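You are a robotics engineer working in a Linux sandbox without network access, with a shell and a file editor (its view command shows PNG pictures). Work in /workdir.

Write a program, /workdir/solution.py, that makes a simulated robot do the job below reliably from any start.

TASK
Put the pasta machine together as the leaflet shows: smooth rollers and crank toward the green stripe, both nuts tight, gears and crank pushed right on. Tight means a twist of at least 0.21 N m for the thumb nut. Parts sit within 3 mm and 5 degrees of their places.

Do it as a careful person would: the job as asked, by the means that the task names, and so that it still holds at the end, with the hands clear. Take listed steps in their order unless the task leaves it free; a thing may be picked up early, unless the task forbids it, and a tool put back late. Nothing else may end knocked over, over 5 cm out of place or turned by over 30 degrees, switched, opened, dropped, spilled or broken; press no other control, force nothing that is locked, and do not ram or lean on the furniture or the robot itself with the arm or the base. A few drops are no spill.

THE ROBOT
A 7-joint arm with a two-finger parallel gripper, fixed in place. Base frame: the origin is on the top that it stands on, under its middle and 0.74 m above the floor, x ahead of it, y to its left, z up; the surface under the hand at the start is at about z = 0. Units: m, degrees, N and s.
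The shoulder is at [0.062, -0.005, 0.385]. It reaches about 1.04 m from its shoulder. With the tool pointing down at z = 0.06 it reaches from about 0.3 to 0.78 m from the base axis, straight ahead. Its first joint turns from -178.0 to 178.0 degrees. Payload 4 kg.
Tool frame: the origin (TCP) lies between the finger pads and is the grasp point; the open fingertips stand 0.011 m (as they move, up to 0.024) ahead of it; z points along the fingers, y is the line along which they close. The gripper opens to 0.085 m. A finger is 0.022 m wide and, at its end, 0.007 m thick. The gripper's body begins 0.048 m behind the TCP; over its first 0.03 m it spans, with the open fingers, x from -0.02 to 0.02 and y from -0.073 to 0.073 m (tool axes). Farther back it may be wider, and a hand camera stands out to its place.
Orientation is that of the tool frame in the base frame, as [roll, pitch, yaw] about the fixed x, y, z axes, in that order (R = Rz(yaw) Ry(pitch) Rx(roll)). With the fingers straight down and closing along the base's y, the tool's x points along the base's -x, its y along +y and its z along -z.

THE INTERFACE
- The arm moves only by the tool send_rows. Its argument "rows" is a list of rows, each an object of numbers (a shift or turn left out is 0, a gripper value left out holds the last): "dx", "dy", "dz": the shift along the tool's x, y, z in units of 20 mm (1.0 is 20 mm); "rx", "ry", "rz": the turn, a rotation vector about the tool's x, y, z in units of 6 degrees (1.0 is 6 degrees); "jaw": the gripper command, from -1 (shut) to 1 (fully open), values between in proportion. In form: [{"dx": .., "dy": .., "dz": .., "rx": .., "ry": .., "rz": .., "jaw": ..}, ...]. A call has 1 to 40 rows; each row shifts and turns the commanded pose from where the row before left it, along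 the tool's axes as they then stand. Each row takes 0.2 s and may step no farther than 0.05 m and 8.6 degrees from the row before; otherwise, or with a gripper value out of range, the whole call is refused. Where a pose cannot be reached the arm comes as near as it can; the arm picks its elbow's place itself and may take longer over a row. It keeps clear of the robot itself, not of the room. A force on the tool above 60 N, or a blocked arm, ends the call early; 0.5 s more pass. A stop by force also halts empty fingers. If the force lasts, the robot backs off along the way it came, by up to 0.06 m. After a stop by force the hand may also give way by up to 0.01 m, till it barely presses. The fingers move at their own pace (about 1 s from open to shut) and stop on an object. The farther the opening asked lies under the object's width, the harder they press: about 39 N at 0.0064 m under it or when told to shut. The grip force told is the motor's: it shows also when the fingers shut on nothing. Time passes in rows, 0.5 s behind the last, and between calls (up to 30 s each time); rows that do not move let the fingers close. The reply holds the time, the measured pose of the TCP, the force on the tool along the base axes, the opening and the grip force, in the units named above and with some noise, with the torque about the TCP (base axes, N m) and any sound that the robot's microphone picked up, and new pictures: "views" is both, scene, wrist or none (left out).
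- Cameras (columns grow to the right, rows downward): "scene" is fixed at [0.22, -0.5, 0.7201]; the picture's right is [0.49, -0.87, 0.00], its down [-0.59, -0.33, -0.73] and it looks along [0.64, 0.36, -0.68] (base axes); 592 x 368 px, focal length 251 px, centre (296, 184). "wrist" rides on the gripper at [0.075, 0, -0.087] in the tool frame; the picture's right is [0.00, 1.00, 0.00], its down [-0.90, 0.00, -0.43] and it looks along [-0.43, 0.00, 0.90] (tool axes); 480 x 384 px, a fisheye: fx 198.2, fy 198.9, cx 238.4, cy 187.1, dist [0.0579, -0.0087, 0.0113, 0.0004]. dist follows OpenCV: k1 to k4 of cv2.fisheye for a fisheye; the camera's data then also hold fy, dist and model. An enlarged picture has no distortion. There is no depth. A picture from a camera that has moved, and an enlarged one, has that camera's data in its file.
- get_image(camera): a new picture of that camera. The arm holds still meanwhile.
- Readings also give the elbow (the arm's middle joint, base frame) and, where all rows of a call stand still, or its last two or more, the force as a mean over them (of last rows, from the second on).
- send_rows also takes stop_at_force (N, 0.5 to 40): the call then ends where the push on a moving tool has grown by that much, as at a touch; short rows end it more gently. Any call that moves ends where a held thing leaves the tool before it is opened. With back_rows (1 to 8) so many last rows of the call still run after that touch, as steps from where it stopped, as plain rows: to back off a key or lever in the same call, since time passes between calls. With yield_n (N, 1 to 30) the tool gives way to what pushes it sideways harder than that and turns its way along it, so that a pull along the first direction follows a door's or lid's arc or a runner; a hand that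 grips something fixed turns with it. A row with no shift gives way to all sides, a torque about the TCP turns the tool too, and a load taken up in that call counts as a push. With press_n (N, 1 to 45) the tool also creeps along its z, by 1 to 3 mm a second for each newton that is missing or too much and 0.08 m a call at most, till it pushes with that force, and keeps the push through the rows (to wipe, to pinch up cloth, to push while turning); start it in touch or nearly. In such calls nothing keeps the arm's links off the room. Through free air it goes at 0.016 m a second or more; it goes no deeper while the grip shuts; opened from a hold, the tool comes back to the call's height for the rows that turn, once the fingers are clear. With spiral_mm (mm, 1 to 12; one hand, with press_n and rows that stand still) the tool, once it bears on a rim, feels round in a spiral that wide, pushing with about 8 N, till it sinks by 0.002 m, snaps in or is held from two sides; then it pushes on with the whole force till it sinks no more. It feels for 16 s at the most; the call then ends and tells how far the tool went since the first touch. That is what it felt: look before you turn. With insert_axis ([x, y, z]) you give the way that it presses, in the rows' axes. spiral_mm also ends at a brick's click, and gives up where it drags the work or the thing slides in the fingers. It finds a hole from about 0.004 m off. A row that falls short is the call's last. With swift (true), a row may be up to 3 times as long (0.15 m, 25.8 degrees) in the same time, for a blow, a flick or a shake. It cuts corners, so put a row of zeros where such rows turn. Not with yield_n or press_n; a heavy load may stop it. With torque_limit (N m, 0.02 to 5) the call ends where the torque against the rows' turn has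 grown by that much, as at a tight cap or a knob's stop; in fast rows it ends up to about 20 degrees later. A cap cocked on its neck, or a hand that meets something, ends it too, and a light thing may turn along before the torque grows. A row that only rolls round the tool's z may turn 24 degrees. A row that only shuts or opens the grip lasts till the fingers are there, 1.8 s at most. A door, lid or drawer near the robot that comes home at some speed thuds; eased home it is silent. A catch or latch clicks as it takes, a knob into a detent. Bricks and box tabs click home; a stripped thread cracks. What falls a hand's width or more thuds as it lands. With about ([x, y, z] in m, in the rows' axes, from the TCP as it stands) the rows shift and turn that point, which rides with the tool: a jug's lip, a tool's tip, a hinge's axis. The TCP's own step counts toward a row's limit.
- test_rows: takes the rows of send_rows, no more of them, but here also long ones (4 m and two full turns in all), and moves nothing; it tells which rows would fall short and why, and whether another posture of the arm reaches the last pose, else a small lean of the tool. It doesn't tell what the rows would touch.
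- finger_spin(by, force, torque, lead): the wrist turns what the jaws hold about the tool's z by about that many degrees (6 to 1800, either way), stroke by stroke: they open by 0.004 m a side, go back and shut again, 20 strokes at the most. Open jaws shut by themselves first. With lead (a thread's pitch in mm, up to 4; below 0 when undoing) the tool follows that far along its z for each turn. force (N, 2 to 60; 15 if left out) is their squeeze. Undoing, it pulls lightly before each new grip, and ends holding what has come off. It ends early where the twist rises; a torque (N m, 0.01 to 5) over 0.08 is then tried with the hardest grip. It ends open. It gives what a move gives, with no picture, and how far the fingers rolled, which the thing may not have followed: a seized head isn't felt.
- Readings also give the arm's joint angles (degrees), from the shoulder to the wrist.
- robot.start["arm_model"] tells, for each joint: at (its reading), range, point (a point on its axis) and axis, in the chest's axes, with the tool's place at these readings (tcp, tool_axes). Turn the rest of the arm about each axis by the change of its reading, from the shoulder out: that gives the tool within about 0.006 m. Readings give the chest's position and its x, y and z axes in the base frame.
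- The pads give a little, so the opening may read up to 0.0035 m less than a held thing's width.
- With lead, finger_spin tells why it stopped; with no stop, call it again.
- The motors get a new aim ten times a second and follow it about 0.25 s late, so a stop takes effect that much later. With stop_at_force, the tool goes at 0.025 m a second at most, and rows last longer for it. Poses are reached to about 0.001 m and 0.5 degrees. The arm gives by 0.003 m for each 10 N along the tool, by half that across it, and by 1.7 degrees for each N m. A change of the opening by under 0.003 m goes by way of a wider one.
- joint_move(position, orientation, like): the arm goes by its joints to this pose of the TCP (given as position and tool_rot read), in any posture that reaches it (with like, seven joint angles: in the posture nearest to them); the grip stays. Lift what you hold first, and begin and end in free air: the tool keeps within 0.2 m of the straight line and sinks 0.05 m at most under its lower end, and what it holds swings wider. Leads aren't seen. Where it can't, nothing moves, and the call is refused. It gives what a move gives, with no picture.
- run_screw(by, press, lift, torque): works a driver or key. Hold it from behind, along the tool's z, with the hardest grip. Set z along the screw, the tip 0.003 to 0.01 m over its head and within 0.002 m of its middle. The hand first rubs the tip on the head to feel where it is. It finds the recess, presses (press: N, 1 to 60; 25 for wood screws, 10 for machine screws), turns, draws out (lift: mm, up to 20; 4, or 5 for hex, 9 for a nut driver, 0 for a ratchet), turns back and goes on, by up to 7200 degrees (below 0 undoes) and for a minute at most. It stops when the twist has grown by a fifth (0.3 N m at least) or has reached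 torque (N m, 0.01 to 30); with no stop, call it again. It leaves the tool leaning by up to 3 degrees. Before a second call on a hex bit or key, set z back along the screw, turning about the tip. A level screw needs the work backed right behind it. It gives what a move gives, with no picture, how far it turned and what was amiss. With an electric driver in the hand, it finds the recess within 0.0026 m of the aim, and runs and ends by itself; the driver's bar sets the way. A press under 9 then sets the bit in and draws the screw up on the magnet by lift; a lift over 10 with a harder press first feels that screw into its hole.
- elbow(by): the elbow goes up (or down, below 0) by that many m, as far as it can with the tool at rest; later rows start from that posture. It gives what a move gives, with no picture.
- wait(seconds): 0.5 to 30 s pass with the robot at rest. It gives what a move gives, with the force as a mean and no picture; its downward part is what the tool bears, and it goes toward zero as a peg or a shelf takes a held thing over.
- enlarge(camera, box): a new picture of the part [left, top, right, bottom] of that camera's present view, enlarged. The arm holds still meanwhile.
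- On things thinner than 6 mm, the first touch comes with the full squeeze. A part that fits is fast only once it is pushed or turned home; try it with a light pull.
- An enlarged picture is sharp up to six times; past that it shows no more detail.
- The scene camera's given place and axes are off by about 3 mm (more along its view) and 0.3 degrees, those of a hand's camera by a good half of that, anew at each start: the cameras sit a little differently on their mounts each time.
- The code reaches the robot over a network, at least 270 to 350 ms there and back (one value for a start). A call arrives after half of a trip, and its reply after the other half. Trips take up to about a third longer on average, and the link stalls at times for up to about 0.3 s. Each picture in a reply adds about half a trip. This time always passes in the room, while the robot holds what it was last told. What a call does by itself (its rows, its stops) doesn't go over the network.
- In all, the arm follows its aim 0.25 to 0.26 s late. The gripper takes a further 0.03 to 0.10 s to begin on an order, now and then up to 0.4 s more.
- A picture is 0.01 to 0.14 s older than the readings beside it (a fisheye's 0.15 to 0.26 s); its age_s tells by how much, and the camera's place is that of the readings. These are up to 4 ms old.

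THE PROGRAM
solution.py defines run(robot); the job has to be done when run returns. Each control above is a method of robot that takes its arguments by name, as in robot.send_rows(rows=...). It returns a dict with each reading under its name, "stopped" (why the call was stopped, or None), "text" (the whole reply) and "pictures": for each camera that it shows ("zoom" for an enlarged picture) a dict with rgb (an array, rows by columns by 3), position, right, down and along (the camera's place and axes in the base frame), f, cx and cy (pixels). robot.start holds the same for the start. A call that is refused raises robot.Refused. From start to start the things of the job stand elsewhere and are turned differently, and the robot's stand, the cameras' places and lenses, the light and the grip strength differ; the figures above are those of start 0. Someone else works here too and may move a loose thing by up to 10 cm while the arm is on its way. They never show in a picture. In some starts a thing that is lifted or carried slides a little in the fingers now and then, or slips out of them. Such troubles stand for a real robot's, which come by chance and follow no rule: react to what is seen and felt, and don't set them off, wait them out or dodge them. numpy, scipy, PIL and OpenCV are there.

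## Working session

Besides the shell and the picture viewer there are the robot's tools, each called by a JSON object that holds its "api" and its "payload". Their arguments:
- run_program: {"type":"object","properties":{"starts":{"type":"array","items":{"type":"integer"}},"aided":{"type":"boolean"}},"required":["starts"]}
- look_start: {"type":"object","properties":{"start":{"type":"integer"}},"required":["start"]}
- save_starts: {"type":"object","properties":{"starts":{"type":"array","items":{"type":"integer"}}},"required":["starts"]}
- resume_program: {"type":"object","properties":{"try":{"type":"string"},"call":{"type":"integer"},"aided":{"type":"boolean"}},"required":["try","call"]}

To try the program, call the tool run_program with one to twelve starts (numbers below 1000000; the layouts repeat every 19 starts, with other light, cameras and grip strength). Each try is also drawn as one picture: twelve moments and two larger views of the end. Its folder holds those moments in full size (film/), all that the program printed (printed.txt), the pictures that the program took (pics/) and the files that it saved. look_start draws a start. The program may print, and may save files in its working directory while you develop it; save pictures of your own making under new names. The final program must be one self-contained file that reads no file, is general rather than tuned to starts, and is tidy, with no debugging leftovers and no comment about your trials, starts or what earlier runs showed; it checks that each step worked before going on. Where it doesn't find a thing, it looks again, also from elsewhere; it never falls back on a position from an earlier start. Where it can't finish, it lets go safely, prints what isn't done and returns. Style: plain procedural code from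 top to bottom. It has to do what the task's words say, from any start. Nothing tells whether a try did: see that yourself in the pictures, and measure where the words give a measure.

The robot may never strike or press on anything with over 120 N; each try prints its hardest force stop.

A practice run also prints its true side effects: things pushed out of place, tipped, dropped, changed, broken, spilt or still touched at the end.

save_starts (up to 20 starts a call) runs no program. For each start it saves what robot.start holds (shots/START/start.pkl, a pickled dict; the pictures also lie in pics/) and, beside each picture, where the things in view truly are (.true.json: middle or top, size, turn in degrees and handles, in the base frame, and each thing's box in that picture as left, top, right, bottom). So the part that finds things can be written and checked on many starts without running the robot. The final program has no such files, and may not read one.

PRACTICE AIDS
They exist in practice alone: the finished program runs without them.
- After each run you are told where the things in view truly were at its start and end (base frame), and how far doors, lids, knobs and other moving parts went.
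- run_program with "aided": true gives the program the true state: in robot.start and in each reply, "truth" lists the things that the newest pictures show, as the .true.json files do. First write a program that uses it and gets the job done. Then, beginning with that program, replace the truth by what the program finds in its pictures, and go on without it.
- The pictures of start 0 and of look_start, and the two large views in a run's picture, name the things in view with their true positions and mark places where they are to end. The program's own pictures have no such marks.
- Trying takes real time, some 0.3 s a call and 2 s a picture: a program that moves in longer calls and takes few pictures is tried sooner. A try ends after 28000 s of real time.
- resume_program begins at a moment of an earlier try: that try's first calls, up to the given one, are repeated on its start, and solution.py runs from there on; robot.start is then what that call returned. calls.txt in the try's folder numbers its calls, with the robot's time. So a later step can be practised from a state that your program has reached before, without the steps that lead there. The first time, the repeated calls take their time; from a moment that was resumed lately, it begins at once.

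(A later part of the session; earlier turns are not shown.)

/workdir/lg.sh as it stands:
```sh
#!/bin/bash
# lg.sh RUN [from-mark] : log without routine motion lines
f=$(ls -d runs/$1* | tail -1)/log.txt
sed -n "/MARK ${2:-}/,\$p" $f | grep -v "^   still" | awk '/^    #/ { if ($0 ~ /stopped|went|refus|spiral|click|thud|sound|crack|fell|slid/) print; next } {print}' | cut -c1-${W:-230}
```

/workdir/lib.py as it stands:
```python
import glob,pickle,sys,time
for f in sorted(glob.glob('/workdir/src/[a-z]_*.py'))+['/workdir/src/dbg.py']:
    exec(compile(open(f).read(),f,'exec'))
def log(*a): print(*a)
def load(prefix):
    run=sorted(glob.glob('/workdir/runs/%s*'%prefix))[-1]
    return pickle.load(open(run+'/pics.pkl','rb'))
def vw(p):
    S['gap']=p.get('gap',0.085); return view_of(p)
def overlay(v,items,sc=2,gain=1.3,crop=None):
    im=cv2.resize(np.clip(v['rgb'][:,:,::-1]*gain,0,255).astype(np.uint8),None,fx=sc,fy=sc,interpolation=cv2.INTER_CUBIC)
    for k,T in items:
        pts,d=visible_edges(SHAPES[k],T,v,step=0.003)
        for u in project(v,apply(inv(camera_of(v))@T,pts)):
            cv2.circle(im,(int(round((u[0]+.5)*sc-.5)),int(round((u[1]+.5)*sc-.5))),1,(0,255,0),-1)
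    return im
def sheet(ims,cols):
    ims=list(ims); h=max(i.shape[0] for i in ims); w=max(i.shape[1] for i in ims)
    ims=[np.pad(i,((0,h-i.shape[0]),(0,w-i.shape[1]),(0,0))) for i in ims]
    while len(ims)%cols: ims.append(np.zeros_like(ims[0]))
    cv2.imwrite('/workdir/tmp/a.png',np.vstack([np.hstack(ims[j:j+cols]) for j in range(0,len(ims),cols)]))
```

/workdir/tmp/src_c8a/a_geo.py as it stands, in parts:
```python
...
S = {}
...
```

{"api": "run_program", "payload": {"starts": [38,39,40,41,42,43,44,45,46,47,48,49], "aided": true}}

```text
start 38: the program ran to its end; ended at 1455 s after 460 calls; force stops 0; side effects: none; picture: runs/027_start38/film.png
truly, at the start (base frame, m): side frame middle [0.541, -0.248, 0.062], turned 133.0 degrees; bearing bar middle [0.672, -0.331, 0.011], turned -125.0 degrees; side frame middle [0.328, 0.035, 0.062], turned 137.0 degrees; bearing bar middle [0.274, 0.179, 0.011], turned -110.0 degrees; pasta chute middle [0.722, -0.501, 0.031], turned -138.0 degrees; smooth roller middle [0.817, -0.187, 0.012], turned 40.0 degrees; roller gear middle [0.723, -0.055, 0.007], turned 157.0 degrees; smooth roller middle [0.751, -0.196, 0.012], turned 45.0 degrees; roller gear middle [0.622, -0.159, 0.007], turned 155.0 degrees; grooved roller middle [0.443, 0.241, 0.012], turned 43.0 degrees; roller gear middle [0.622, 0.033, 0.007], turned 154.0 degrees; grooved roller middle [0.377, 0.222, 0.012], turned 43.0 degrees; roller gear middle [0.571, 0.075, 0.007], turned -110.0 degrees; tie bar middle [0.829, -0.128, 0.005], turned 133.0 degrees; roller crank middle [0.234, 0.058, 0.01], turned 143.0 degrees; thumb nut middle [0.64, -0.058, 0.007], turned -130.0 degrees
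truly, at the end (base frame, m): side frame middle [0.526, -0.151, 0.072], turned -45.0 degrees; bearing bar middle [0.527, -0.152, 0.132], turned 135.0 degrees; side frame middle [0.413, -0.039, 0.072], turned 135.0 degrees; bearing bar middle [0.413, -0.039, 0.132], turned -45.0 degrees; pasta chute middle [0.47, -0.096, 0.041], turned -45.0 degrees; smooth roller middle [0.485, -0.079, 0.115], turned -135.0 degrees; roller gear middle [0.553, -0.148, 0.114], turned -135.0 degrees; smooth roller middle [0.504, -0.062, 0.115], turned 45.0 degrees; roller gear middle [0.571, -0.13, 0.114], turned 45.0 degrees; grooved roller middle [0.437, -0.129, 0.115], turned -135.0 degrees; roller gear middle [0.523, -0.178, 0.114], turned -135.0 degrees; grooved roller middle [0.455, -0.11, 0.115], turned -135.0 degrees; roller gear middle [0.504, -0.197, 0.114], turned -135.0 degrees; tie bar middle [0.469, -0.095, 0.148], turned -45.0 degrees; roller crank middle [0.415, 0.027, 0.078], turned -47.0 degrees; thumb nut middle [0.527, -0.152, 0.16], turned -148.0 degrees
done

start 39: the program ran to its end; ended at 1528 s after 506 calls; force stops 0; side effects: none; picture: runs/027_start39/film.png
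truly, at the start (base frame, m): side frame middle [0.362, -0.025, 0.062], turned 40.0 degrees; bearing bar middle [0.223, -0.021, 0.011], turned 34.0 degrees; side frame middle [0.542, 0.233, 0.062], turned 39.0 degrees; bearing bar middle [0.557, 0.366, 0.011], turned 98.0 degrees; pasta chute middle [0.172, -0.173, 0.031], turned -97.0 degrees; smooth roller middle [0.398, -0.271, 0.012], turned -49.0 degrees; roller gear middle [0.562, -0.117, 0.007], turned -143.0 degrees; smooth roller middle [0.402, -0.166, 0.012], turned -40.0 degrees; roller gear middle [0.606, -0.063, 0.007], turned 18.0 degrees; grooved roller middle [0.813, 0.134, 0.012], turned -39.0 degrees; roller gear middle [0.667, 0.123, 0.007], turned 18.0 degrees; grooved roller middle [0.732, 0.257, 0.012], turned -49.0 degrees; roller gear middle [0.629, 0.006, 0.007], turned -108.0 degrees; tie bar middle [0.565, 0.038, 0.005], turned 50.0 degrees; roller crank middle [0.696, 0.33, 0.01], turned 45.0 degrees; thumb nut middle [0.329, -0.145, 0.007], turned 50.0 degrees
truly, at the end (base frame, m): side frame middle [0.414, 0.038, 0.072], turned 45.0 degrees; bearing bar middle [0.413, 0.038, 0.132], turned -135.0 degrees; side frame middle [0.528, 0.152, 0.072], turned -135.0 degrees; bearing bar middle [0.527, 0.152, 0.132], turned 45.0 degrees; pasta chute middle [0.471, 0.095, 0.041], turned 45.0 degrees; smooth roller middle [0.487, 0.081, 0.115], turned -45.0 degrees; roller gear middle [0.435, -0.007, 0.114], turned 135.0 degrees; smooth roller middle [0.504, 0.062, 0.115], turned -45.0 degrees; roller gear middle [0.418, 0.012, 0.114], turned 135.0 degrees; grooved roller middle [0.439, 0.129, 0.115], turned -45.0 degrees; roller gear middle [0.369, 0.061, 0.114], turned 135.0 degrees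; grooved roller middle [0.454, 0.109, 0.115], turned -45.0 degrees; roller gear middle [0.388, 0.042, 0.114], turned 135.0 degrees; tie bar middle [0.471, 0.096, 0.148], turned 45.0 degrees; roller crank middle [0.594, 0.15, 0.078], turned -128.0 degrees; thumb nut middle [0.414, 0.039, 0.16], turned 50.0 degrees
done

start 40: the program ran to its end; ended at 1581 s after 537 calls; force stops 0; side effects: none; picture: runs/027_start40/film.png
truly, at the start (base frame, m): side frame middle [0.354, 0.046, 0.062], turned 38.0 degrees; bearing bar middle [0.311, 0.005, 0.011], turned 38.0 degrees; side frame middle [0.612, 0.26, 0.062], turned 34.0 degrees; bearing bar middle [0.641, 0.349, 0.011], turned 67.0 degrees; pasta chute middle [0.286, -0.161, 0.031], turned -153.0 degrees; smooth roller middle [0.494, -0.214, 0.012], turned -40.0 degrees; roller gear middle [0.518, -0.073, 0.007], turned 50.0 degrees; smooth roller middle [0.409, -0.208, 0.012], turned -43.0 degrees; roller gear middle [0.638, -0.107, 0.007], turned 55.0 degrees; grooved roller middle [0.885, 0.175, 0.012], turned -43.0 degrees; roller gear middle [0.656, -0.047, 0.007], turned 53.0 degrees; grooved roller middle [0.83, 0.25, 0.012], turned -64.0 degrees; roller gear middle [0.742, 0.099, 0.007], turned -104.0 degrees; tie bar middle [0.645, -0.001, 0.005], turned 45.0 degrees; roller crank middle [0.769, 0.357, 0.01], turned 41.0 degrees; thumb nut middle [0.458, -0.045, 0.007], turned 60.0 degrees
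truly, at the end (base frame, m): side frame middle [0.484, 0.038, 0.072], turned 45.0 degrees; bearing bar middle [0.598, 0.151, 0.132], turned -135.0 degrees; side frame middle [0.598, 0.152, 0.072], turned -135.0 degrees; bearing bar middle [0.484, 0.038, 0.132], turned 45.0 degrees; pasta chute middle [0.54, 0.095, 0.041], turned 45.0 degrees; smooth roller middle [0.574, 0.061, 0.115], turned -45.0 degrees; roller gear middle [0.506, -0.006, 0.114], turned -45.0 degrees; smooth roller middle [0.557, 0.079, 0.115], turned -45.0 degrees; roller gear middle [0.458, 0.042, 0.114], turned 135.0 degrees; grooved roller middle [0.508, 0.129, 0.115], turned 135.0 degrees; roller gear middle [0.489, 0.012, 0.114], turned -45.0 degrees; grooved roller middle [0.526, 0.111, 0.115], turned 135.0 degrees; roller gear middle [0.44, 0.061, 0.114], turned 135.0 degrees; tie bar middle [0.541, 0.097, 0.148], turned 45.0 degrees; roller crank middle [0.663, 0.151, 0.078], turned -147.0 degrees; thumb nut middle [0.484, 0.039, 0.16], turned 41.0 degrees
doubt gear2
done

start 41: the program ran to its end; ended at 1735 s after 530 calls; force stops 0; side effects: none; picture: runs/027_start41/film.png
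truly, at the start (base frame, m): side frame middle [0.616, -0.245, 0.062], turned 132.0 degrees; bearing bar middle [0.693, -0.309, 0.011], turned 172.0 degrees; side frame middle [0.398, 0.001, 0.062], turned 152.0 degrees; bearing bar middle [0.411, -0.175, 0.011], turned 28.0 degrees; pasta chute middle [0.631, -0.477, 0.031], turned -17.0 degrees; smooth roller middle [0.884, -0.158, 0.012], turned 42.0 degrees; roller gear middle [0.726, -0.076, 0.007], turned -44.0 degrees; smooth roller middle [0.841, -0.195, 0.012], turned 44.0 degrees; roller gear middle [0.676, 0.028, 0.007], turned 137.0 degrees; grooved roller middle [0.474, 0.27, 0.012], turned 48.0 degrees; roller gear middle [0.718, 0.048, 0.007], turned -22.0 degrees; grooved roller middle [0.452, 0.201, 0.012], turned 44.0 degrees; roller gear middle [0.587, 0.158, 0.007], turned 139.0 degrees; tie bar middle [0.59, 0.009, 0.005], turned 137.0 degrees; roller crank middle [0.272, 0.027, 0.01], turned 132.0 degrees; thumb nut middle [0.459, 0.103, 0.007], turned -48.0 degrees
truly, at the end (base frame, m): side frame middle [0.598, -0.152, 0.072], turned -45.0 degrees; bearing bar middle [0.597, -0.152, 0.132], turned -45.0 degrees; side frame middle [0.484, -0.038, 0.072], turned 135.0 degrees; bearing bar middle [0.484, -0.039, 0.132], turned -45.0 degrees; pasta chute middle [0.541, -0.096, 0.041], turned 135.0 degrees; smooth roller middle [0.557, -0.079, 0.115], turned -135.0 degrees; roller gear middle [0.641, -0.13, 0.114], turned 45.0 degrees; smooth roller middle [0.574, -0.062, 0.115], turned 45.0 degrees; roller gear middle [0.593, -0.178, 0.114], turned -135.0 degrees; grooved roller middle [0.508, -0.128, 0.115], turned 45.0 degrees; roller gear middle [0.624, -0.147, 0.114], turned -135.0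 degrees; grooved roller middle [0.525, -0.11, 0.115], turned -135.0 degrees; roller gear middle [0.575, -0.196, 0.114], turned -135.0 degrees; tie bar middle [0.541, -0.096, 0.148], turned 135.0 degrees; roller crank middle [0.486, 0.028, 0.078], turned -27.0 degrees; thumb nut middle [0.597, -0.152, 0.16], turned -67.0 degrees
mishap gear2 D  gear
done

start 42: the program ran to its end; ended at 1432 s after 445 calls; force stops 0; side effects: none; picture: runs/027_start42/film.png
truly, at the start (base frame, m): side frame middle [0.621, -0.27, 0.062], turned 100.0 degrees; bearing bar middle [0.782, -0.307, 0.011], turned 54.0 degrees; side frame middle [0.375, -0.032, 0.062], turned 133.0 degrees; bearing bar middle [0.404, 0.082, 0.011], turned -143.0 degrees; pasta chute middle [0.746, -0.431, 0.031], turned -20.0 degrees; smooth roller middle [0.843, -0.146, 0.012], turned 48.0 degrees; roller gear middle [0.726, -0.016, 0.007], turned 128.0 degrees; smooth roller middle [0.838, -0.249, 0.012], turned 46.0 degrees; roller gear middle [0.712, -0.111, 0.007], turned 58.0 degrees; grooved roller middle [0.512, 0.224, 0.012], turned 44.0 degrees; roller gear middle [0.685, 0.061, 0.007], turned -64.0 degrees; grooved roller middle [0.477, 0.175, 0.012], turned 42.0 degrees; roller gear middle [0.603, 0.072, 0.007], turned 142.0 degrees; tie bar middle [0.902, -0.126, 0.005], turned 131.0 degrees; roller crank middle [0.289, 0.146, 0.01], turned 132.0 degrees; thumb nut middle [0.677, -0.061, 0.007], turned 126.0 degrees
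truly, at the end (base frame, m): side frame middle [0.597, -0.152, 0.072], turned -45.0 degrees; bearing bar middle [0.598, -0.152, 0.132], turned 135.0 degrees; side frame middle [0.484, -0.038, 0.072], turned 135.0 degrees; bearing bar middle [0.485, -0.038, 0.132], turned -45.0 degrees; pasta chute middle [0.539, -0.095, 0.041], turned 135.0 degrees; smooth roller middle [0.574, -0.062, 0.115], turned 44.0 degrees; roller gear middle [0.625, -0.148, 0.114], turned -135.0 degrees; smooth roller middle [0.556, -0.079, 0.115], turned 45.0 degrees; roller gear middle [0.642, -0.131, 0.114], turned -136.0 degrees; grooved roller middle [0.507, -0.128, 0.115], turned 45.0 degrees; roller gear middle [0.575, -0.196, 0.114], turned 45.0 degrees; grooved roller middle [0.525, -0.11, 0.115], turned -135.0 degrees; roller gear middle [0.593, -0.179, 0.114], turned -135.0 degrees; tie bar middle [0.541, -0.094, 0.148], turned -45.0 degrees; roller crank middle [0.486, 0.028, 0.078], turned -47.0 degrees; thumb nut middle [0.598, -0.152, 0.16], turned 106.0 degrees
done

start 43: the program ran to its end; ended at 1776 s after 604 calls; force stops 0; side effects: none; picture: runs/027_start43/film.png
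truly, at the start (base frame, m): side frame middle [0.376, 0.028, 0.062], turned 45.0 degrees; bearing bar middle [0.408, 0.161, 0.011], turned 159.0 degrees; side frame middle [0.595, 0.251, 0.062], turned 47.0 degrees; bearing bar middle [0.598, 0.334, 0.011], turned 45.0 degrees; pasta chute middle [0.233, -0.143, 0.031], turned 147.0 degrees; smooth roller middle [0.462, -0.264, 0.012], turned -43.0 degrees; roller gear middle [0.563, -0.074, 0.007], turned 26.0 degrees; smooth roller middle [0.461, -0.173, 0.012], turned -40.0 degrees; roller gear middle [0.605, -0.122, 0.007], turned -34.0 degrees; grooved roller middle [0.904, 0.157, 0.012], turned -47.0 degrees; roller gear middle [0.714, -0.007, 0.007], turned -55.0 degrees; grooved roller middle [0.863, 0.207, 0.012], turned -53.0 degrees; roller gear middle [0.784, 0.022, 0.007], turned 71.0 degrees; tie bar middle [0.658, 0.029, 0.005], turned 36.0 degrees; roller crank middle [0.697, 0.382, 0.01], turned 66.0 degrees; thumb nut middle [0.417, -0.066, 0.007], turned 50.0 degrees
truly, at the end (base frame, m): side frame middle [0.485, 0.039, 0.072], turned 45.0 degrees; bearing bar middle [0.484, 0.038, 0.132], turned 45.0 degrees; side frame middle [0.598, 0.152, 0.072], turned 45.0 degrees; bearing bar middle [0.597, 0.152, 0.132], turned 45.0 degrees; pasta chute middle [0.541, 0.097, 0.041], turned 45.0 degrees; smooth roller middle [0.557, 0.08, 0.115], turned 135.0 degrees; roller gear middle [0.507, -0.007, 0.114], turned 135.0 degrees; smooth roller middle [0.575, 0.062, 0.115], turned -45.0 degrees; roller gear middle [0.489, 0.012, 0.114], turned 135.0 degrees; grooved roller middle [0.508, 0.128, 0.115], turned 135.0 degrees; roller gear middle [0.459, 0.042, 0.114], turned -44.0 degrees; grooved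 roller middle [0.526, 0.111, 0.115], turned 136.0 degrees; roller gear middle [0.441, 0.06, 0.114], turned 135.0 degrees; tie bar middle [0.541, 0.095, 0.148], turned 45.0 degrees; roller crank middle [0.663, 0.151, 0.078], turned -136.0 degrees; thumb nut middle [0.484, 0.039, 0.16], turned 80.0 degrees
mishap roller1 D  smooth
mishap roller2 D  smooth
mishap nut1 D  nut
done

start 44: the program ran to its end; ended at 2705 s after 1096 calls; force stops 0; side effects: none; picture: runs/027_start44/film.png
truly, at the start (base frame, m): side frame middle [0.665, -0.274, 0.062], turned 125.0 degrees; bearing bar middle [0.791, -0.298, 0.011], turned 51.0 degrees; side frame middle [0.342, -0.056, 0.062], turned 155.0 degrees; bearing bar middle [0.353, 0.083, 0.011], turned 111.0 degrees; pasta chute middle [0.72, -0.451, 0.031], turned -44.0 degrees; smooth roller middle [0.884, -0.185, 0.012], turned 47.0 degrees; roller gear middle [0.725, -0.006, 0.007], turned 86.0 degrees; smooth roller middle [0.847, -0.241, 0.012], turned 49.0 degrees; roller gear middle [0.697, 0.048, 0.007], turned 25.0 degrees; grooved roller middle [0.488, 0.265, 0.012], turned 39.0 degrees; roller gear middle [0.651, 0.091, 0.007], turned 64.0 degrees; grooved roller middle [0.43, 0.194, 0.012], turned 40.0 degrees; roller gear middle [0.583, 0.127, 0.007], turned 36.0 degrees; tie bar middle [0.608, -0.004, 0.005], turned 130.0 degrees; roller crank middle [0.206, 0.039, 0.01], turned 102.0 degrees; thumb nut middle [0.665, -0.191, 0.007], turned -157.0 degrees
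truly, at the end (base frame, m): side frame middle [0.598, -0.152, 0.072], turned -45.0 degrees; bearing bar middle [0.791, -0.298, 0.011], turned 51.0 degrees; side frame middle [0.342, -0.056, 0.062], turned 155.0 degrees; bearing bar middle [0.353, 0.083, 0.011], turned 111.0 degrees; pasta chute middle [0.72, -0.451, 0.031], turned -44.0 degrees; smooth roller middle [0.884, -0.185, 0.012], turned 47.0 degrees; roller gear middle [0.725, -0.006, 0.007], turned 86.0 degrees; smooth roller middle [0.847, -0.241, 0.012], turned 49.0 degrees; roller gear middle [0.697, 0.048, 0.007], turned 25.0 degrees; grooved roller middle [0.488, 0.265, 0.012], turned 39.0 degrees; roller gear middle [0.651, 0.091, 0.007], turned 64.0 degrees; grooved roller middle [0.43, 0.194, 0.012], turned 40.0 degrees; roller gear middle [0.583, 0.127, 0.007], turned 36.0 degrees; tie bar middle [0.608, -0.004, 0.005], turned 130.0 degrees; roller crank middle [0.206, 0.039, 0.01], turned 102.0 degrees; thumb nut middle [0.441, 0.04, 0.007], turned 150.0 degrees
mishap frame2 T it could not be taken None
mishap frame2 T it could not be taken None
TROUBLE frame2 Trouble('it could not be taken')

start 45: the program ran to its end; ended at 1766 s after 559 calls; force stops 0; side effects: none; picture: runs/027_start45/film.png
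truly, at the start (base frame, m): side frame middle [0.604, -0.267, 0.062], turned 130.0 degrees; bearing bar middle [0.674, -0.265, 0.011], turned 133.0 degrees; side frame middle [0.415, 0.003, 0.062], turned 132.0 degrees; bearing bar middle [0.297, -0.092, 0.011], turned 111.0 degrees; pasta chute middle [0.721, -0.406, 0.031], turned 77.0 degrees; smooth roller middle [0.859, -0.158, 0.012], turned 46.0 degrees; roller gear middle [0.73, -0.049, 0.007], turned 62.0 degrees; smooth roller middle [0.815, -0.218, 0.012], turned 54.0 degrees; roller gear middle [0.629, -0.007, 0.007], turned 135.0 degrees; grooved roller middle [0.473, 0.261, 0.012], turned 40.0 degrees; roller gear middle [0.491, 0.071, 0.007], turned 131.0 degrees; grooved roller middle [0.444, 0.196, 0.012], turned 40.0 degrees; roller gear middle [0.647, 0.061, 0.007], turned 158.0 degrees; tie bar middle [0.425, -0.191, 0.005], turned 126.0 degrees; roller crank middle [0.276, 0.088, 0.01], turned 169.0 degrees; thumb nut middle [0.68, -0.173, 0.007], turned 139.0 degrees
truly, at the end (base frame, m): side frame middle [0.597, -0.152, 0.072], turned -45.0 degrees; bearing bar middle [0.598, -0.153, 0.132], turned 134.0 degrees; side frame middle [0.484, -0.039, 0.072], turned 135.0 degrees; bearing bar middle [0.484, -0.039, 0.132], turned -45.0 degrees; pasta chute middle [0.541, -0.095, 0.041], turned -45.0 degrees; smooth roller middle [0.555, -0.08, 0.115], turned 45.0 degrees; roller gear middle [0.642, -0.132, 0.114], turned 45.0 degrees; smooth roller middle [0.574, -0.062, 0.115], turned 45.0 degrees; roller gear middle [0.624, -0.148, 0.114], turned -135.0 degrees; grooved roller middle [0.507, -0.128, 0.115], turned 45.0 degrees; roller gear middle [0.592, -0.179, 0.114], turned -135.0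 degrees; grooved roller middle [0.524, -0.11, 0.115], turned -135.0 degrees; roller gear middle [0.575, -0.196, 0.114], turned 45.0 degrees; tie bar middle [0.542, -0.095, 0.148], turned -45.0 degrees; roller crank middle [0.486, 0.027, 0.078], turned -28.0 degrees; thumb nut middle [0.598, -0.152, 0.16], turned 117.0 degrees
mishap gear3 D  gear
done

start 46: the program ran to its end; ended at 1401 s after 450 calls; force stops 0; side effects: none; picture: runs/027_start46/film.png
truly, at the start (base frame, m): side frame middle [0.595, -0.283, 0.062], turned 131.0 degrees; bearing bar middle [0.78, -0.308, 0.011], turned -104.0 degrees; side frame middle [0.387, -0.003, 0.062], turned 149.0 degrees; bearing bar middle [0.311, -0.06, 0.011], turned -137.0 degrees; pasta chute middle [0.672, -0.407, 0.031], turned -31.0 degrees; smooth roller middle [0.883, -0.123, 0.012], turned 42.0 degrees; roller gear middle [0.744, -0.051, 0.007], turned 158.0 degrees; smooth roller middle [0.832, -0.246, 0.012], turned 50.0 degrees; roller gear middle [0.716, 0.022, 0.007], turned 164.0 degrees; grooved roller middle [0.463, 0.275, 0.012], turned 34.0 degrees; roller gear middle [0.665, 0.066, 0.007], turned -145.0 degrees; grooved roller middle [0.373, 0.197, 0.012], turned 56.0 degrees; roller gear middle [0.562, 0.182, 0.007], turned -135.0 degrees; tie bar middle [0.568, 0.063, 0.005], turned 125.0 degrees; roller crank middle [0.246, 0.119, 0.01], turned 145.0 degrees; thumb nut middle [0.666, -0.182, 0.007], turned 7.0 degrees
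truly, at the end (base frame, m): side frame middle [0.597, -0.152, 0.072], turned -45.0 degrees; bearing bar middle [0.597, -0.152, 0.132], turned -45.0 degrees; side frame middle [0.483, -0.039, 0.072], turned 135.0 degrees; bearing bar middle [0.484, -0.039, 0.132], turned -45.0 degrees; pasta chute middle [0.54, -0.095, 0.041], turned 135.0 degrees; smooth roller middle [0.573, -0.062, 0.115], turned 45.0 degrees; roller gear middle [0.641, -0.131, 0.114], turned -135.0 degrees; smooth roller middle [0.555, -0.08, 0.115], turned 45.0 degrees; roller gear middle [0.623, -0.148, 0.114], turned -135.0 degrees; grooved roller middle [0.507, -0.128, 0.115], turned 45.0 degrees; roller gear middle [0.593, -0.178, 0.114], turned 45.0 degrees; grooved roller middle [0.525, -0.11, 0.115], turned -135.0 degrees; roller gear middle [0.575, -0.196, 0.114], turned 45.0 degrees; tie bar middle [0.54, -0.096, 0.148], turned 135.0 degrees; roller crank middle [0.485, 0.027, 0.078], turned -34.0 degrees; thumb nut middle [0.484, -0.039, 0.16], turned -14.0 degrees
done

start 47: the program ran to its end; ended at 1717 s after 586 calls; force stops 0; side effects: none; picture: runs/027_start47/film.png
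truly, at the start (base frame, m): side frame middle [0.61, 0.213, 0.062], turned -161.0 degrees; bearing bar middle [0.726, 0.305, 0.011], turned 165.0 degrees; side frame middle [0.295, 0.205, 0.062], turned -165.0 degrees; bearing bar middle [0.19, 0.287, 0.011], turned 180.0 degrees; pasta chute middle [0.817, 0.122, 0.031], turned -8.0 degrees; smooth roller middle [0.709, 0.521, 0.012], turned 89.0 degrees; roller gear middle [0.563, 0.482, 0.007], turned 96.0 degrees; smooth roller middle [0.752, 0.442, 0.012], turned 95.0 degrees; roller gear middle [0.405, 0.501, 0.007], turned 107.0 degrees; grooved roller middle [0.202, 0.501, 0.012], turned 92.0 degrees; roller gear middle [0.49, 0.509, 0.007], turned 78.0 degrees; grooved roller middle [0.159, 0.439, 0.012], turned 89.0 degrees; roller gear middle [0.354, 0.519, 0.007], turned -162.0 degrees; tie bar middle [0.486, 0.428, 0.005], turned 178.0 degrees; roller crank middle [0.111, 0.288, 0.01], turned 165.0 degrees; thumb nut middle [0.616, 0.336, 0.007], turned 172.0 degrees
truly, at the end (base frame, m): side frame middle [0.53, 0.314, 0.072], turned 180.0 degrees; bearing bar middle [0.531, 0.314, 0.132], turned 180.0 degrees; side frame middle [0.37, 0.314, 0.072], turned -180.0 degrees; bearing bar middle [0.371, 0.315, 0.132], turned 180.0 degrees; pasta chute middle [0.449, 0.315, 0.041], turned 180.0 degrees; smooth roller middle [0.451, 0.361, 0.115], turned 90.0 degrees; roller gear middle [0.547, 0.361, 0.114], turned 90.0 degrees; smooth roller middle [0.45, 0.336, 0.115], turned -90.0 degrees; roller gear middle [0.546, 0.292, 0.114], turned 90.0 degrees; grooved roller middle [0.45, 0.292, 0.115], turned 90.0 degrees; roller gear middle [0.546, 0.336, 0.114], turned 90.0 degrees; grooved roller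 middle [0.45, 0.267, 0.115], turned 90.0 degrees; roller gear middle [0.546, 0.267, 0.114], turned -90.0 degrees; tie bar middle [0.45, 0.315, 0.148], turned 180.0 degrees; roller crank middle [0.324, 0.362, 0.078], turned -2.0 degrees; thumb nut middle [0.37, 0.315, 0.16], turned 154.0 degrees
doubt roller1
doubt gear2
done

start 48: the program ran to its end; ended at 1526 s after 496 calls; force stops 0; side effects: none; picture: runs/027_start48/film.png
truly, at the start (base frame, m): side frame middle [0.356, 0.107, 0.062], turned 51.0 degrees; bearing bar middle [0.351, -0.009, 0.011], turned -126.0 degrees; side frame middle [0.608, 0.319, 0.062], turned 32.0 degrees; bearing bar middle [0.632, 0.391, 0.011], turned 40.0 degrees; pasta chute middle [0.199, 0.095, 0.031], turned -100.0 degrees; smooth roller middle [0.494, -0.185, 0.012], turned -48.0 degrees; roller gear middle [0.598, 0.0, 0.007], turned -95.0 degrees; smooth roller middle [0.45, -0.134, 0.012], turned -52.0 degrees; roller gear middle [0.653, 0.012, 0.007], turned -38.0 degrees; grooved roller middle [0.811, 0.343, 0.012], turned -36.0 degrees; roller gear middle [0.691, 0.055, 0.007], turned 70.0 degrees; grooved roller middle [0.833, 0.213, 0.012], turned -51.0 degrees; roller gear middle [0.743, 0.076, 0.007], turned 135.0 degrees; tie bar middle [0.601, 0.07, 0.005], turned 46.0 degrees; roller crank middle [0.709, 0.487, 0.01], turned 44.0 degrees; thumb nut middle [0.466, -0.016, 0.007], turned 13.0 degrees
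truly, at the end (base frame, m): side frame middle [0.483, 0.111, 0.072], turned 44.0 degrees; bearing bar middle [0.483, 0.111, 0.132], turned -136.0 degrees; side frame middle [0.597, 0.223, 0.072], turned -136.0 degrees; bearing bar middle [0.597, 0.223, 0.132], turned -136.0 degrees; pasta chute middle [0.54, 0.168, 0.041], turned -136.0 degrees; smooth roller middle [0.557, 0.151, 0.115], turned -45.0 degrees; roller gear middle [0.505, 0.066, 0.114], turned 135.0 degrees; smooth roller middle [0.573, 0.134, 0.115], turned -45.0 degrees; roller gear middle [0.488, 0.084, 0.114], turned 134.0 degrees; grooved roller middle [0.508, 0.2, 0.115], turned 135.0 degrees; roller gear middle [0.457, 0.115, 0.114], turned 135.0 degrees; grooved roller middle [0.526, 0.183, 0.115], turned 135.0 degrees; roller gear middle [0.44, 0.133, 0.114], turned -45.0 degrees; tie bar middle [0.541, 0.167, 0.148], turned 44.0 degrees; roller crank middle [0.663, 0.221, 0.078], turned -105.0 degrees; thumb nut middle [0.483, 0.111, 0.16], turned 5.0 degrees
done

start 49: the program ran to its end; ended at 1562 s after 469 calls; force stops 0; side effects: none; picture: runs/027_start49/film.png
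truly, at the start (base frame, m): side frame middle [0.408, -0.075, 0.062], turned 46.0 degrees; bearing bar middle [0.388, 0.139, 0.011], turned -2.0 degrees; side frame middle [0.668, 0.203, 0.062], turned 48.0 degrees; bearing bar middle [0.696, 0.313, 0.011], turned -133.0 degrees; pasta chute middle [0.241, -0.088, 0.031], turned 61.0 degrees; smooth roller middle [0.496, -0.234, 0.012], turned -54.0 degrees; roller gear middle [0.618, -0.113, 0.007], turned -79.0 degrees; smooth roller middle [0.436, -0.199, 0.012], turned -44.0 degrees; roller gear middle [0.544, -0.086, 0.007], turned 7.0 degrees; grooved roller middle [0.875, 0.162, 0.012], turned -55.0 degrees; roller gear middle [0.763, 0.076, 0.007], turned 35.0 degrees; grooved roller middle [0.822, 0.196, 0.012], turned -45.0 degrees; roller gear middle [0.691, -0.038, 0.007], turned 13.0 degrees; tie bar middle [0.641, 0.014, 0.005], turned 38.0 degrees; roller crank middle [0.737, 0.392, 0.01], turned 16.0 degrees; thumb nut middle [0.459, -0.039, 0.007], turned 50.0 degrees
truly, at the end (base frame, m): side frame middle [0.484, 0.039, 0.072], turned 45.0 degrees; bearing bar middle [0.483, 0.039, 0.132], turned 45.0 degrees; side frame middle [0.597, 0.151, 0.072], turned 45.0 degrees; bearing bar middle [0.597, 0.152, 0.132], turned -136.0 degrees; pasta chute middle [0.542, 0.096, 0.041], turned 45.0 degrees; smooth roller middle [0.556, 0.079, 0.115], turned -45.0 degrees; roller gear middle [0.489, 0.012, 0.114], turned 135.0 degrees; smooth roller middle [0.573, 0.062, 0.115], turned -45.0 degrees; roller gear middle [0.505, -0.006, 0.114], turned -45.0 degrees; grooved roller middle [0.507, 0.128, 0.115], turned -45.0 degrees; roller gear middle [0.44, 0.061, 0.114], turned 135.0 degrees;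 grooved roller middle [0.526, 0.111, 0.115], turned 135.0 degrees; roller gear middle [0.458, 0.043, 0.114], turned 135.0 degrees; tie bar middle [0.541, 0.096, 0.148], turned 45.0 degrees; roller crank middle [0.662, 0.15, 0.078], turned -129.0 degrees; thumb nut middle [0.484, 0.039, 0.16], turned 33.0 degrees
done
```

```bash
cd /workdir; W=170 ./lg.sh 027_start44 | awk 'NR<=75' | grep -v "^  part \(gear\|smooth\|grooved\)"
```

```text
== MARK setup call 0 real 0
base guess (543.0 -93.3 0.0 | 0.0 0.0 135.1) 0.6483516483516484
cal (540.6 -95.5 0.0 | 0.0 0.0 135.2) 0.8383458646616542 [ 0.0005 -1.7336 -2.1803] [ 0.0476 -0.028  -0.1201]
  part base (0.0 0.0 0.0 | 0.0 0.0 0.0) 0.00
  part leaflet (-52.0 192.0 0.0 | 0.0 0.0 0.0) 0.45
  part nut (167.1 -24.8 0.0 | 0.0 0.0 0.0) 0.87
  part nut (-154.2 -19.1 0.0 | 0.0 0.0 0.0) 0.86
  part tie (17.2 -110.7 0.0 | 0.0 0.0 175.5) 0.81
  part crank (325.3 194.3 0.0 | 0.0 0.0 -123.4) 0.74
  part chute (-376.4 126.6 0.0 | 0.0 0.0 0.8) 0.72
  part frame (169.6 112.4 0.0 | 0.0 0.0 20.2) 0.63
  part bar (-318.5 -31.7 0.0 | 0.0 0.0 96.1) 0.59
  part frame (-212.8 39.4 0.0 | 0.0 0.0 169.5) 0.48
  part bar (260.2 7.1 0.0 | 0.0 0.0 156.4) 0.44
== MARK frame1 call 44 real 110
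plan frame (-213.6 39.2 0.0 | 0.0 0.0 169.5) ('(0.0 0.0 124.6 | 0.0 -0.0 90.0)', '(-80.0 -0.0 10.0 | 0.0 0.0 0.0)')
  close frame (0.2 0.1 0.0 | 0.0 0.0 -0.0) 0.87
  held frame (0.0 0.4 -0.5 | 0.0 -0.9 -0.2) 0.64 (0.0 0.5 -2.0 | 0.0 -0.9 -0.2) 0.68
    #58 t124 (-80.9 -0.4 135.4 | -0.0 0.0 90.0) F [ 1.5 -0.1 -2.8] M [ 0.02 -0.05 -0.03] g16.1/37 q -26 52 -18 81 18 50 48 stopped in row 2: FORCE
  in -0.5
  seat frame (-0.9 -0.7 -0.5 | 0.2 0.0 -0.0)
  check frame (-0.8 0.3 -0.3 | 0.0 0.0 0.0) 0.91 machine (-0.7 0.1 0.0 | 0.0 0.0 -0.0) 0.94 1
== MARK frame2 call 61 real 177
   moved bar []
    found frame (169.3 112.2 0.1 | -0.1 -0.1 20.3) share 0.87 merit 0.71
    found frame (169.3 112.2 0.1 | -0.1 -0.1 20.3) share 0.87 merit 0.71
    found frame (190.8 54.3 61.9 | 89.9 0.1 -159.8) share 0.56 merit 0.53
    found frame (145.7 169.6 61.2 | 91.0 1.9 20.5) share 0.54 merit 0.52
    found frame (169.5 112.0 0.3 | -0.0 -0.1 20.3) share 0.68 merit 0.79
    found frame (169.5 112.0 0.3 | -0.0 -0.1 20.3) share 0.68 merit 0.79
    found frame (57.8 256.6 31.7 | -39.8 -56.9 -71.2) share 0.62 merit -0.01
    found frame (52.5 184.4 47.8 | -120.6 -72.1 42.3) share 0.39 merit -0.18
  FOUND frame False (169.4 112.0 0.0 | 0.0 0.0 20.3)
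   moved bar []
    found frame (169.1 111.9 0.0 | -0.1 0.0 20.4) share 0.88 merit 0.75
    found frame (169.1 111.9 0.0 | -0.1 0.0 20.4) share 0.88 merit 0.75
    found frame (169.1 111.9 0.0 | -0.1 -0.0 20.4) share 0.88 merit 0.75
    found frame (147.1 170.3 62.8 | 90.6 -0.1 20.6) share 0.58 merit 0.55
    found frame (169.5 112.2 -0.1 | 0.1 -0.1 20.3) share 0.63 merit 0.75
    found frame (169.5 112.2 -0.1 | -0.1 0.1 -159.7) share 0.63 merit 0.74
    found frame (148.1 170.9 62.3 | 90.6 -0.3 20.1) share 0.26 merit 0.61
    found frame (174.9 114.2 123.0 | -179.5 3.7 20.6) share 0.29 merit 0.62
  FOUND frame False (169.4 112.1 0.0 | 0.0 0.0 20.3)
   moved bar []
    found frame (169.2 111.7 -0.1 | -0.1 -0.0 20.4) share 0.87 merit 0.72
    found frame (169.2 111.7 -0.1 | 0.1 -0.0 -159.6) share 0.87 merit 0.72
    found frame (150.8 171.0 61.5 | 89.9 -2.8 20.0) share 0.45 merit 0.49
    found frame (193.9 54.8 61.6 | 90.0 2.8 -159.4) share 0.46 merit 0.53
    found frame (169.1 112.2 0.2 | 0.1 -0.0 20.4) share 0.70 merit 0.77
    found frame (169.1 112.2 0.2 | 0.1 -0.0 20.4) share 0.70 merit 0.77
    found frame (163.5 109.9 122.6 | -180.0 3.7 -159.6) share 0.31 merit 0.60
    found frame (174.8 114.0 122.6 | -179.9 5.1 20.0) share 0.30 merit 0.56
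  FOUND frame False (169.1 112.1 0.0 | 0.0 0.0 20.4)
   moved bar []
    found frame (169.0 111.8 0.0 | -0.0 -0.0 20.3) share 0.87 merit 0.69
    found frame (169.0 111.8 0.0 | 0.0 0.0 -159.7) share 0.87 merit 0.68
    found frame (163.3 109.5 123.0 | 179.9 3.9 -159.7) share 0.48 merit 0.54
    found frame (187.5 52.5 62.1 | 90.1 -2.6 -160.0) share 0.51 merit 0.50
    found frame (168.9 111.9 -0.7 | 0.0 -0.1 20.3) share 0.69 merit 0.72
    found frame (168.9 111.9 -0.7 | -0.0 0.1 -159.7) share 0.69 merit 0.73
    found frame (163.4 109.3 121.8 | 179.8 5.6 -159.7) share 0.30 merit 0.57
    found frame (254.2 -128.1 37.2 | 3.7 -70.2 -34.8) share 0.00 merit 0.00
  FOUND frame False (168.9 111.8 0.0 | 0.0 0.0 -159.7)
   moved bar []
    found frame (169.0 111.9 -0.1 | -0.0 -0.0 20.3) share 0.88 merit 0.68
    found frame (169.0 111.9 -0.1 | -0.0 -0.0 20.3) share 0.88 merit 0.67
    found frame (169.0 111.9 -0.1 | 0.0 0.0 -159.7) share 0.88 merit 0.69
```

```bash
cd /workdir && sed -n 205,275p src/g_zstray.py; grep -n "still" runs/027_start44/log.txt | head -8; python3 - <<'E'
import pickle
P=pickle.load(open('/workdir/runs/027_start44/pics.pkl','rb')); print(list(P)[:34])
E
cat show.py
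```

```text
        T = levelled(kind, T, keep=X)
    elif kind in ("tie", "nut", "gear") and T[2, 2] < 0:
        T = turned_in_place(kind, T, OVER)
    options = [(kind, T)]
    if kind == "gear":
        options.append(("wheel", levelled("wheel", T @ inv(ON_RIM), keep=X)))
    elif kind == "crank":
        options.append(("crank over", T @ CRANK_OVER))
    for name, found in options:
        level = levelled(name, found)
        level = flat(*level[:2, 3], heading(level))
        if np.abs(corners_of(SHAPES[name], level) - corners_of(SHAPES[name], found)).max() < 0.0045:
            return {"kind": name, "pose": level, "fitted": False, "astray": False}
    return {"kind": kind, "pose": T, "fitted": False, "astray": True}


def search(kind, spot):
    """Look from all sides for a part that may lie anyhow near a spot, and list it; returns whether it was found."""
    spot = np.r_[spot[:2], 0.05]
    for half, enough in ((0.15, 0.45), (0.03 + np.abs(probes(kind)[0] - probes(kind)[0].mean(0)).max() / 2, 0.62)):
        views = views_round(spot, half)
        T, share = find_fallen(kind, views, spot) if len(views) > 2 else (None, 0)
        if share < enough:
            return False
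        spot = middle_of({"kind": kind, "pose": T})
    S["parts"].append(dict(as_it_lies(kind, T), fresh=True))
    log("  FOUND", S["parts"][-1]["kind"], S["parts"][-1]["astray"], fmt(inv(S["machine"]) @ S["parts"][-1]["pose"]))
    return True


def odd_spots(layers, kind):
    """Up to three spots of the table that show a kind's colour where no listed part lies."""
    tint = np.clip(layers[12][TINTS[kind]], 0, 1)
    spots, on_top = on_table(layers, tint.shape, CELL)
    spots = apply(S["table"], spots)
    tint = gaussian_filter(tint * on_top * (room_on_table(spots, obstacles()) > 0.012), 4)
    peaks = (tint == maximum_filter(tint, 61)) & (tint > 0.15)
    return list(spots[peaks][np.argsort(-tint[peaks])][:3])


def loose_parts(kind):
    return [part for part in S["parts"] if family(part["kind"]) == family(kind) and not part["fitted"]]


def forget(part):
    S["parts"] = [other for other in S["parts"] if other is not part]
    return middle_of(part)


def in_sight(part):
    """Look at a part anew; returns whether it was seen well."""
    if part["astray"]:
        return part.pop("fresh", False)
    view = look_again(part)
    return view is not None and refine(part, [view]) > 0.35


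def find_again(kind, spots):
    """Look for a part that is missing from the list: round the spots, then over the whole table and the machine."""
    kind = family(kind)
    if any(search(kind, spot) for spot in spots):
        return
    for offset in (0.0, 0.04):
        layers = survey(offset)
        spots = [forget(part) for part in loose_parts(kind) if not part["astray"] and not in_sight(part)]
        if sum(family(part["kind"]) == kind for part in S["parts"]) == COUNTS[kind]:
            return
        round_machine = [apply(S["machine"], (0.1 * side, -2 * offset, 0)) for side in (-1, 1)]
        if any(search(kind, spot) for spot in spots + odd_spots(layers, kind) + round_machine):
            return
    raise Trouble("a %s was not found" % NAMES[kind])
48:   still nut 0.85
49:   still bar 0.61
50:   still frame 0.71
71:   still nut 0.86
72:   still frame 0.60
73:   still bar 0.23
99:   still nut 0.85
100:   still bar 0.19
['001_wide', '002_base', '003_cal', '004_cal', '005_cal', '006_cal', '007_cal', '008_cal', '009_cal', '010_cal', '011_cal', '012_cal', '013_cal', '014_cal', '015_survey', '016_survey', '017_survey', '018_survey', '019_survey', '020_survey', '021_survey', '022_survey', '023_again', '024_close_frame', '025_held_frame', '026_check_frame', '027_again', '028_round', '029_round', '030_round', '031_round', '032_round', '033_round', '034_round']
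exec(open('lib.py').read())
import fnmatch
# show.py RUN cols scale pattern... : pictures with the held part / named kind overlaid
P=load(sys.argv[1]); S['mount']=P['info']['mount']; S['machine']=P['info']['machine']
ims=[]
for pat in sys.argv[4:]:
  for n,p in P.items():
    if not fnmatch.fnmatch(n,pat) or n=='info': continue
    v=vw(p); items=[]
    if '_held' in n: items=[(p['held'],p['tool']@p['grip'])]
    if '_close' in n or '_check' in n: items=[(q['kind'],q['pose']) for q in p['parts'] if q['kind']==n.split('_')[-1]]
    im=overlay(v,items,float(sys.argv[3])); cv2.putText(im,n,(5,15),0,0.5,(0,255,255),1); ims.append(im)
sheet(ims,int(sys.argv[2]))
```

```bash
cd /workdir && sed -n 1,204p src/g_survey.py
```

```text
# ---------------------------------------------------------------- finding the loose parts
# The pictures are spread out on a level plane and searched for each part's colour and outline.

CELL = 0.002
COUNTS = {"frame": 2, "chute": 1, "smooth": 2, "grooved": 2, "bar": 2, "tie": 1, "nut": 2, "gear": 4, "crank": 1,
          "leaflet": 1}
# For each kind: the level to look at, its patches (colour, x range, y range or colour, radius), the yaws to try.
LOOKS = {"frame": (120, [("red", (-9, 9), (-62, 62))], range(0, 180, 5)),
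         "chute": (4, [("grey", (-64, 64), (-55, 55))], range(0, 180, 5)),
         "smooth": (12, [("metal", (-71, 71), (-12, 12)), ("metal", (-108, 108), (-4, 4))], range(0, 180, 3)),
         "grooved": (12, [("metal", (-108, 108), (-4, 4)), ("brass", (-71, 71), (-12, 12))], range(0, 180, 3)),
         "bar": (20, [("dark", (-8, 8), (-62, 62))], range(0, 180, 5)),
         "tie": (12, [("metal", (-94, 94), (-9, 9))], range(0, 180, 3)),
         "nut": (12, [("brass", 14), ("hole", 4)], [0]),
         "gear": (12, [("ivory", 11), ("hole", 4)], [0]),
         "wheel": (20, [("ivory", (-7, 7), (-11, 11))], range(0, 180, 15)),
         "crank": (12, [("metal", (0, 28), (-10, 10)), ("metal", (23, 28), (10, 78)), ("any", (28, 78), (60, 80))],
                   range(0, 360, 6)),
         "crank over": (12, [("metal", (0, 28), (-10, 10)), ("metal", (23, 28), (-78, -10)), ("any", (28, 78), (-80, -60))],
                        range(0, 360, 6)),
         "leaflet": (4, [("metal", (-210, 210), (0, 40))], range(-20, 21, 2))}


def open_sight(view):
    """Where a view is not taken up by the hand, the robot's stand or the machine."""
    camera = camera_of(view)
    columns, rows = np.meshgrid(np.arange(0, view["rgb"].shape[1], 4) + 1.5, np.arange(0, view["rgb"].shape[0], 4) + 1.5)
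    rays = np.dstack([(np.dstack([columns, rows]) - view["middle"]) / view["f"], np.ones_like(rows)]).reshape(-1, 3)
    far = apply(camera, 1.5 * unit(rays))
    blocked = behind_hand(view, far) | hidden(far, camera[:3, 3], [box_solid(b) for b in STAND], -0.002)
    for part in S["parts"]:
        if part["fitted"]:
            back = inv(part["pose"])
            blocked |= hidden(apply(back, far), apply(back, camera[:3, 3]), SHAPES[part["kind"]]["solids"], -0.003)
    return cv2.resize(1 - blocked.reshape(rows.shape).astype(np.float32), view["rgb"].shape[1::-1]) > 0.99


def spread_out(views, sights, window, height):
    """The views as one picture of a level plane in the machine's axes, and where that was seen."""
    x, y = np.meshgrid(np.arange(*window[0], CELL), np.arange(*window[1], CELL))
    points = apply(S["table"], np.dstack([x, y, np.full_like(x, height)]))
    total, weights = np.zeros(x.shape + (3,)), np.zeros(x.shape)
    for view, sight in zip(views, sights):
        local = apply(inv(camera_of(view)), points)
        pixels = project(view, local)
        rim = cv2.distanceTransform(np.pad(sight[1:-1, 1:-1], 1).astype(np.uint8), cv2.DIST_L2, 3)
        steep = (camera_of(view)[2, 3] - height) / np.linalg.norm(local, axis=2)
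        weight = np.clip(sample(rim, pixels) / 15, 0, 1) ** 2 * (local[..., 2] > 0.05) * steep**40
        total += weight[..., None] * sample(cv2.GaussianBlur(view["rgb"], (0, 0), 0.7), pixels)
        weights += weight
    return (total / (weights[..., None] + 1e-30)).astype(np.float32), weights > 1e-14


def ramp(value, low, high):
    return np.clip((value - low) / (high - low), 0, 1)


def colours(plan, seen):
    """How well each spot fits each colour, judged against the wood round it."""
    r, g, b = np.moveaxis(np.log(plan + 6), 2, 0)
    tints = np.dstack([r - g, g - b, g])
    warm = seen & (r - b > 0.2) & (r - g < 0.45)
    if "wood" not in S:
        S["wood"] = np.median(tints[warm], axis=0)
    off = np.abs(tints - S["wood"])
    wood = (seen & (off[..., 0] < 0.09) & (off[..., 1] < 0.13)).astype(np.float32)
    share = cv2.blur(wood, (45, 45))[..., None]
    tints = tints - (cv2.blur(tints * wood[..., None], (45, 45)) + 0.01 * S["wood"]) / (share + 0.01)
    redder, yellower, lighter = np.moveaxis(tints * seen[..., None], 2, 0)
    red, grey = ramp(redder, 0.3, 0.6), ramp(-redder - yellower, 0.1, 0.3)
    dark = grey * ramp(-lighter, 0.35, 0.75)
    hole = ramp(cv2.blur(g, (9, 9)) - g, 0.05, 0.3)
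    return {"red": red, "grey": grey, "dark": dark, "metal": grey - 0.6 * dark, "hole": hole, "any": np.ones_like(g),
            "brass": ramp(yellower, 0.15, 0.4) * ramp(yellower - redder, 0, 0.2),
            "ivory": ramp(-redder, 0.04, 0.12) * ramp(lighter, -0.35, -0.05)}


def layers_of(views, window):
    """For each level, the colours and the edges in a window of the table."""
    layers = {"corner": np.array(window)[:, 0]}
    sights = [open_sight(view) for view in views]
    for level in (4, 12, 20, 120):
        plan, seen = spread_out(views, sights, window, level * MM)
        edges = edge_field(np.sqrt(plan + 4) * 10) * cv2.erode(seen * 1.0, np.ones((5, 5)))[..., None]
        layers[level] = dict(colours(plan, seen), straight=edges[..., 0], slanted=edges[..., 1], seen=seen)
    layers[120]["red"] *= layers[12]["red"]
    return layers


def stencils(patches, yaw, cell):
    """Weights for each colour (for it inside its patches, against it round the part) and for the outline."""
    half = int((max(np.hypot(np.abs(p[1]).max(), np.abs(p[-1]).max()) for p in patches) + 12) / cell)
    steps = np.arange(-half, half + 1) * cell
    x, y, _ = np.moveaxis(np.dstack(np.meshgrid(steps, steps, [0])) @ turn(Z, yaw)[:3, :3], 2, 0)
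    inner, beyond = {}, np.full(x.shape, 1e3)
    for colour, *size in patches:
        if len(size) == 1:
            out = np.hypot(x, y) - size[0]
        else:
            out = np.maximum(np.maximum(size[0][0] - x, x - size[0][1]), np.maximum(size[1][0] - y, y - size[1][1]))
        inner = {name: np.minimum(weight, ramp(out, -1, 1)) for name, weight in inner.items()}
        inner[colour] = np.maximum(inner.get(colour, 0), ramp(-out, -1, 1))
        beyond = np.minimum(beyond, out)
    rim = ramp(beyond, 1, 3) * ramp(-beyond, -11, -9)
    named = [name for name in inner if name != "any"]
    shares = np.sqrt([inner[name].sum() for name in named])
    tints = {name: share / shares.sum() * (inner[name] / inner[name].sum() - (name != "hole") * rim / rim.sum())
             for name, share in zip(named, shares)}
    gy, gx = np.gradient(ramp(beyond, -cell / 2, cell / 2))
    length = (gx * gx + gy * gy).sum()
    return tints, {"straight": (gx * gx - gy * gy) / length, "slanted": 2 * gx * gy / length}


def likeness(layers, kind, yaws):
    """For each spot of the window, how much it looks like the kind at its best yaw; that yaw; the spots' spacing."""
    level, patches, every_yaw = LOOKS[kind]
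    coarse = len(every_yaw) > 1
    images = {name: (cv2.pyrDown(image) if coarse else cv2.GaussianBlur(image, (0, 0), 0.6))
              for name, image in ((name, image.astype(np.float32)) for name, image in layers[level].items())}
    best, best_yaw = np.zeros(images["seen"].shape), np.zeros(images["seen"].shape)
    for yaw in yaws:
        tint, edge = (sum(cv2.filter2D(images[name], -1, weights.astype(np.float32), borderType=cv2.BORDER_CONSTANT)
                          for name, weights in group.items())
                      for group in stencils(patches, yaw, CELL / MM * (1 + coarse)))
        score = np.sqrt(np.clip(tint, 0, 1) * np.clip(edge + 0.15, 0, 1))
        best_yaw[score > best] = yaw
        best = np.maximum(best, score)
    return best, best_yaw, CELL * (1 + coarse)


def on_table(layers, size, cell):
    """The spots of a window's cells, and which of them lie on the table's top."""
    spots = np.dstack([layers["corner"] + cell * np.moveaxis(np.indices(size)[::-1], 0, -1), np.zeros(size)])
    return spots, np.all((spots > TABLE_TOP[0] + 0.01) & (spots < TABLE_TOP[1] - [0.01, 0.01, -0.01]), axis=2)


def candidates(layers, kind):
    """The likeliest places of a kind in the window, as (score, kind, pose)."""
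    best, best_yaw, cell = likeness(layers, kind, LOOKS[kind][2])
    spots, on_top = on_table(layers, best.shape, cell)
    best *= on_top
    found = []
    while best.max() > 0.3 and len(found) < 60:
        row, column = np.unravel_index(best.argmax(), best.shape)
        found.append((best[row, column], kind, S["table"] @ flat(*spots[row, column, :2], best_yaw[row, column])))
        cv2.circle(best, (int(column), int(row)), int(0.02 / cell), 0, -1)
    return found


def footprint(kind, T):
    """A part's boxes pressed flat on the table, to tell whether two things would be in one place."""
    boxes = np.array(SHAPES[kind]["boxes"][:1 if kind == "leaflet" else None])
    if T[2, 2] > 0.999:
        boxes[:, :, 2] = -T[2, 3], 0.02
    return placed(T, boxes)


def family(kind):
    return {"wheel": "gear", "crank over": "crank"}.get(kind, kind)


def choose(found, wanted, present):
    """The best of the candidates that are wanted and lie where nothing else does."""
    taken = [footprint(part["kind"], part["pose"]) for part in present]
    chosen = []
    for score, kind, T in sorted(found, key=lambda item: (item[1] != "leaflet", -item[0])):
        if sum(family(part["kind"]) == family(kind) for part in chosen) < wanted.get(family(kind), 0):
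            if clearance(footprint(kind, T), joined(taken)) > -0.004:
                chosen.append({"kind": kind, "pose": T, "score": score, "fitted": False, "astray": False})
                taken.append(footprint(kind, T))
    return chosen


def middle_of(part):
    corners = corners_of(SHAPES[part["kind"]], part["pose"])
    return (corners.min(0) + corners.max(0)) / 2


def others_than(part):
    near = [other for other in S["parts"] if np.linalg.norm(other["pose"][:2, 3] - part["pose"][:2, 3]) < 0.25]
    return [other for other in near if other is not part and other is not S["held"]]


def level_moves(part):
    """The twists, in a part's own axes, that slide it and turn it as on a table."""
    moves = ON_TABLE[:2] if part["kind"] in ("nut", "gear") else ON_TABLE
    return (moves.reshape(-1, 3) @ part["pose"][:3, :3]).reshape(-1, 6) if part["astray"] else moves


def refine(part, views):
    """Fit a part on the table to views from afar; returns the share of its edges that they show."""
    shape, others, free = SHAPES[part["kind"]], others_than(part), level_moves(part)
    starts = [part["pose"]] + [part["pose"] @ turn(Z, 90)] * (part["kind"] == "chute")
    if len(free) == 3:
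        reach = 0.012 if part["kind"] == "chute" else 0.006
        ranges = span(reach, 0.002), span(reach, 0.002), span(0.06, 0.015)
        starts = [slide_to_edges(shape, T, views, ranges, free, others, 1.5)[0] for T in starts]
    part["pose"], share = max((fit(shape, T, views, free, others, (4, 3, 2, 2)) for T in starts), key=lambda result: result[1])
    return share


def views_of(part, views):
```

```bash
cd /workdir && python3 - <<'E'
exec(open('lib.py').read())
P=load('027_start44'); S['mount']=P['info']['mount']; S['machine']=P['info']['machine']
ims=[]
for n in ['027_again','018_survey','019_survey']:
    p=P[n]; v=vw(p); im=overlay(v,[(q['kind'],q['pose']) for q in P['027_again']['parts'] if q['kind']=='bar' and n=='027_again'],1.2); ims.append(im)
sheet(ims,3)
E
```

```text
(no output)
```

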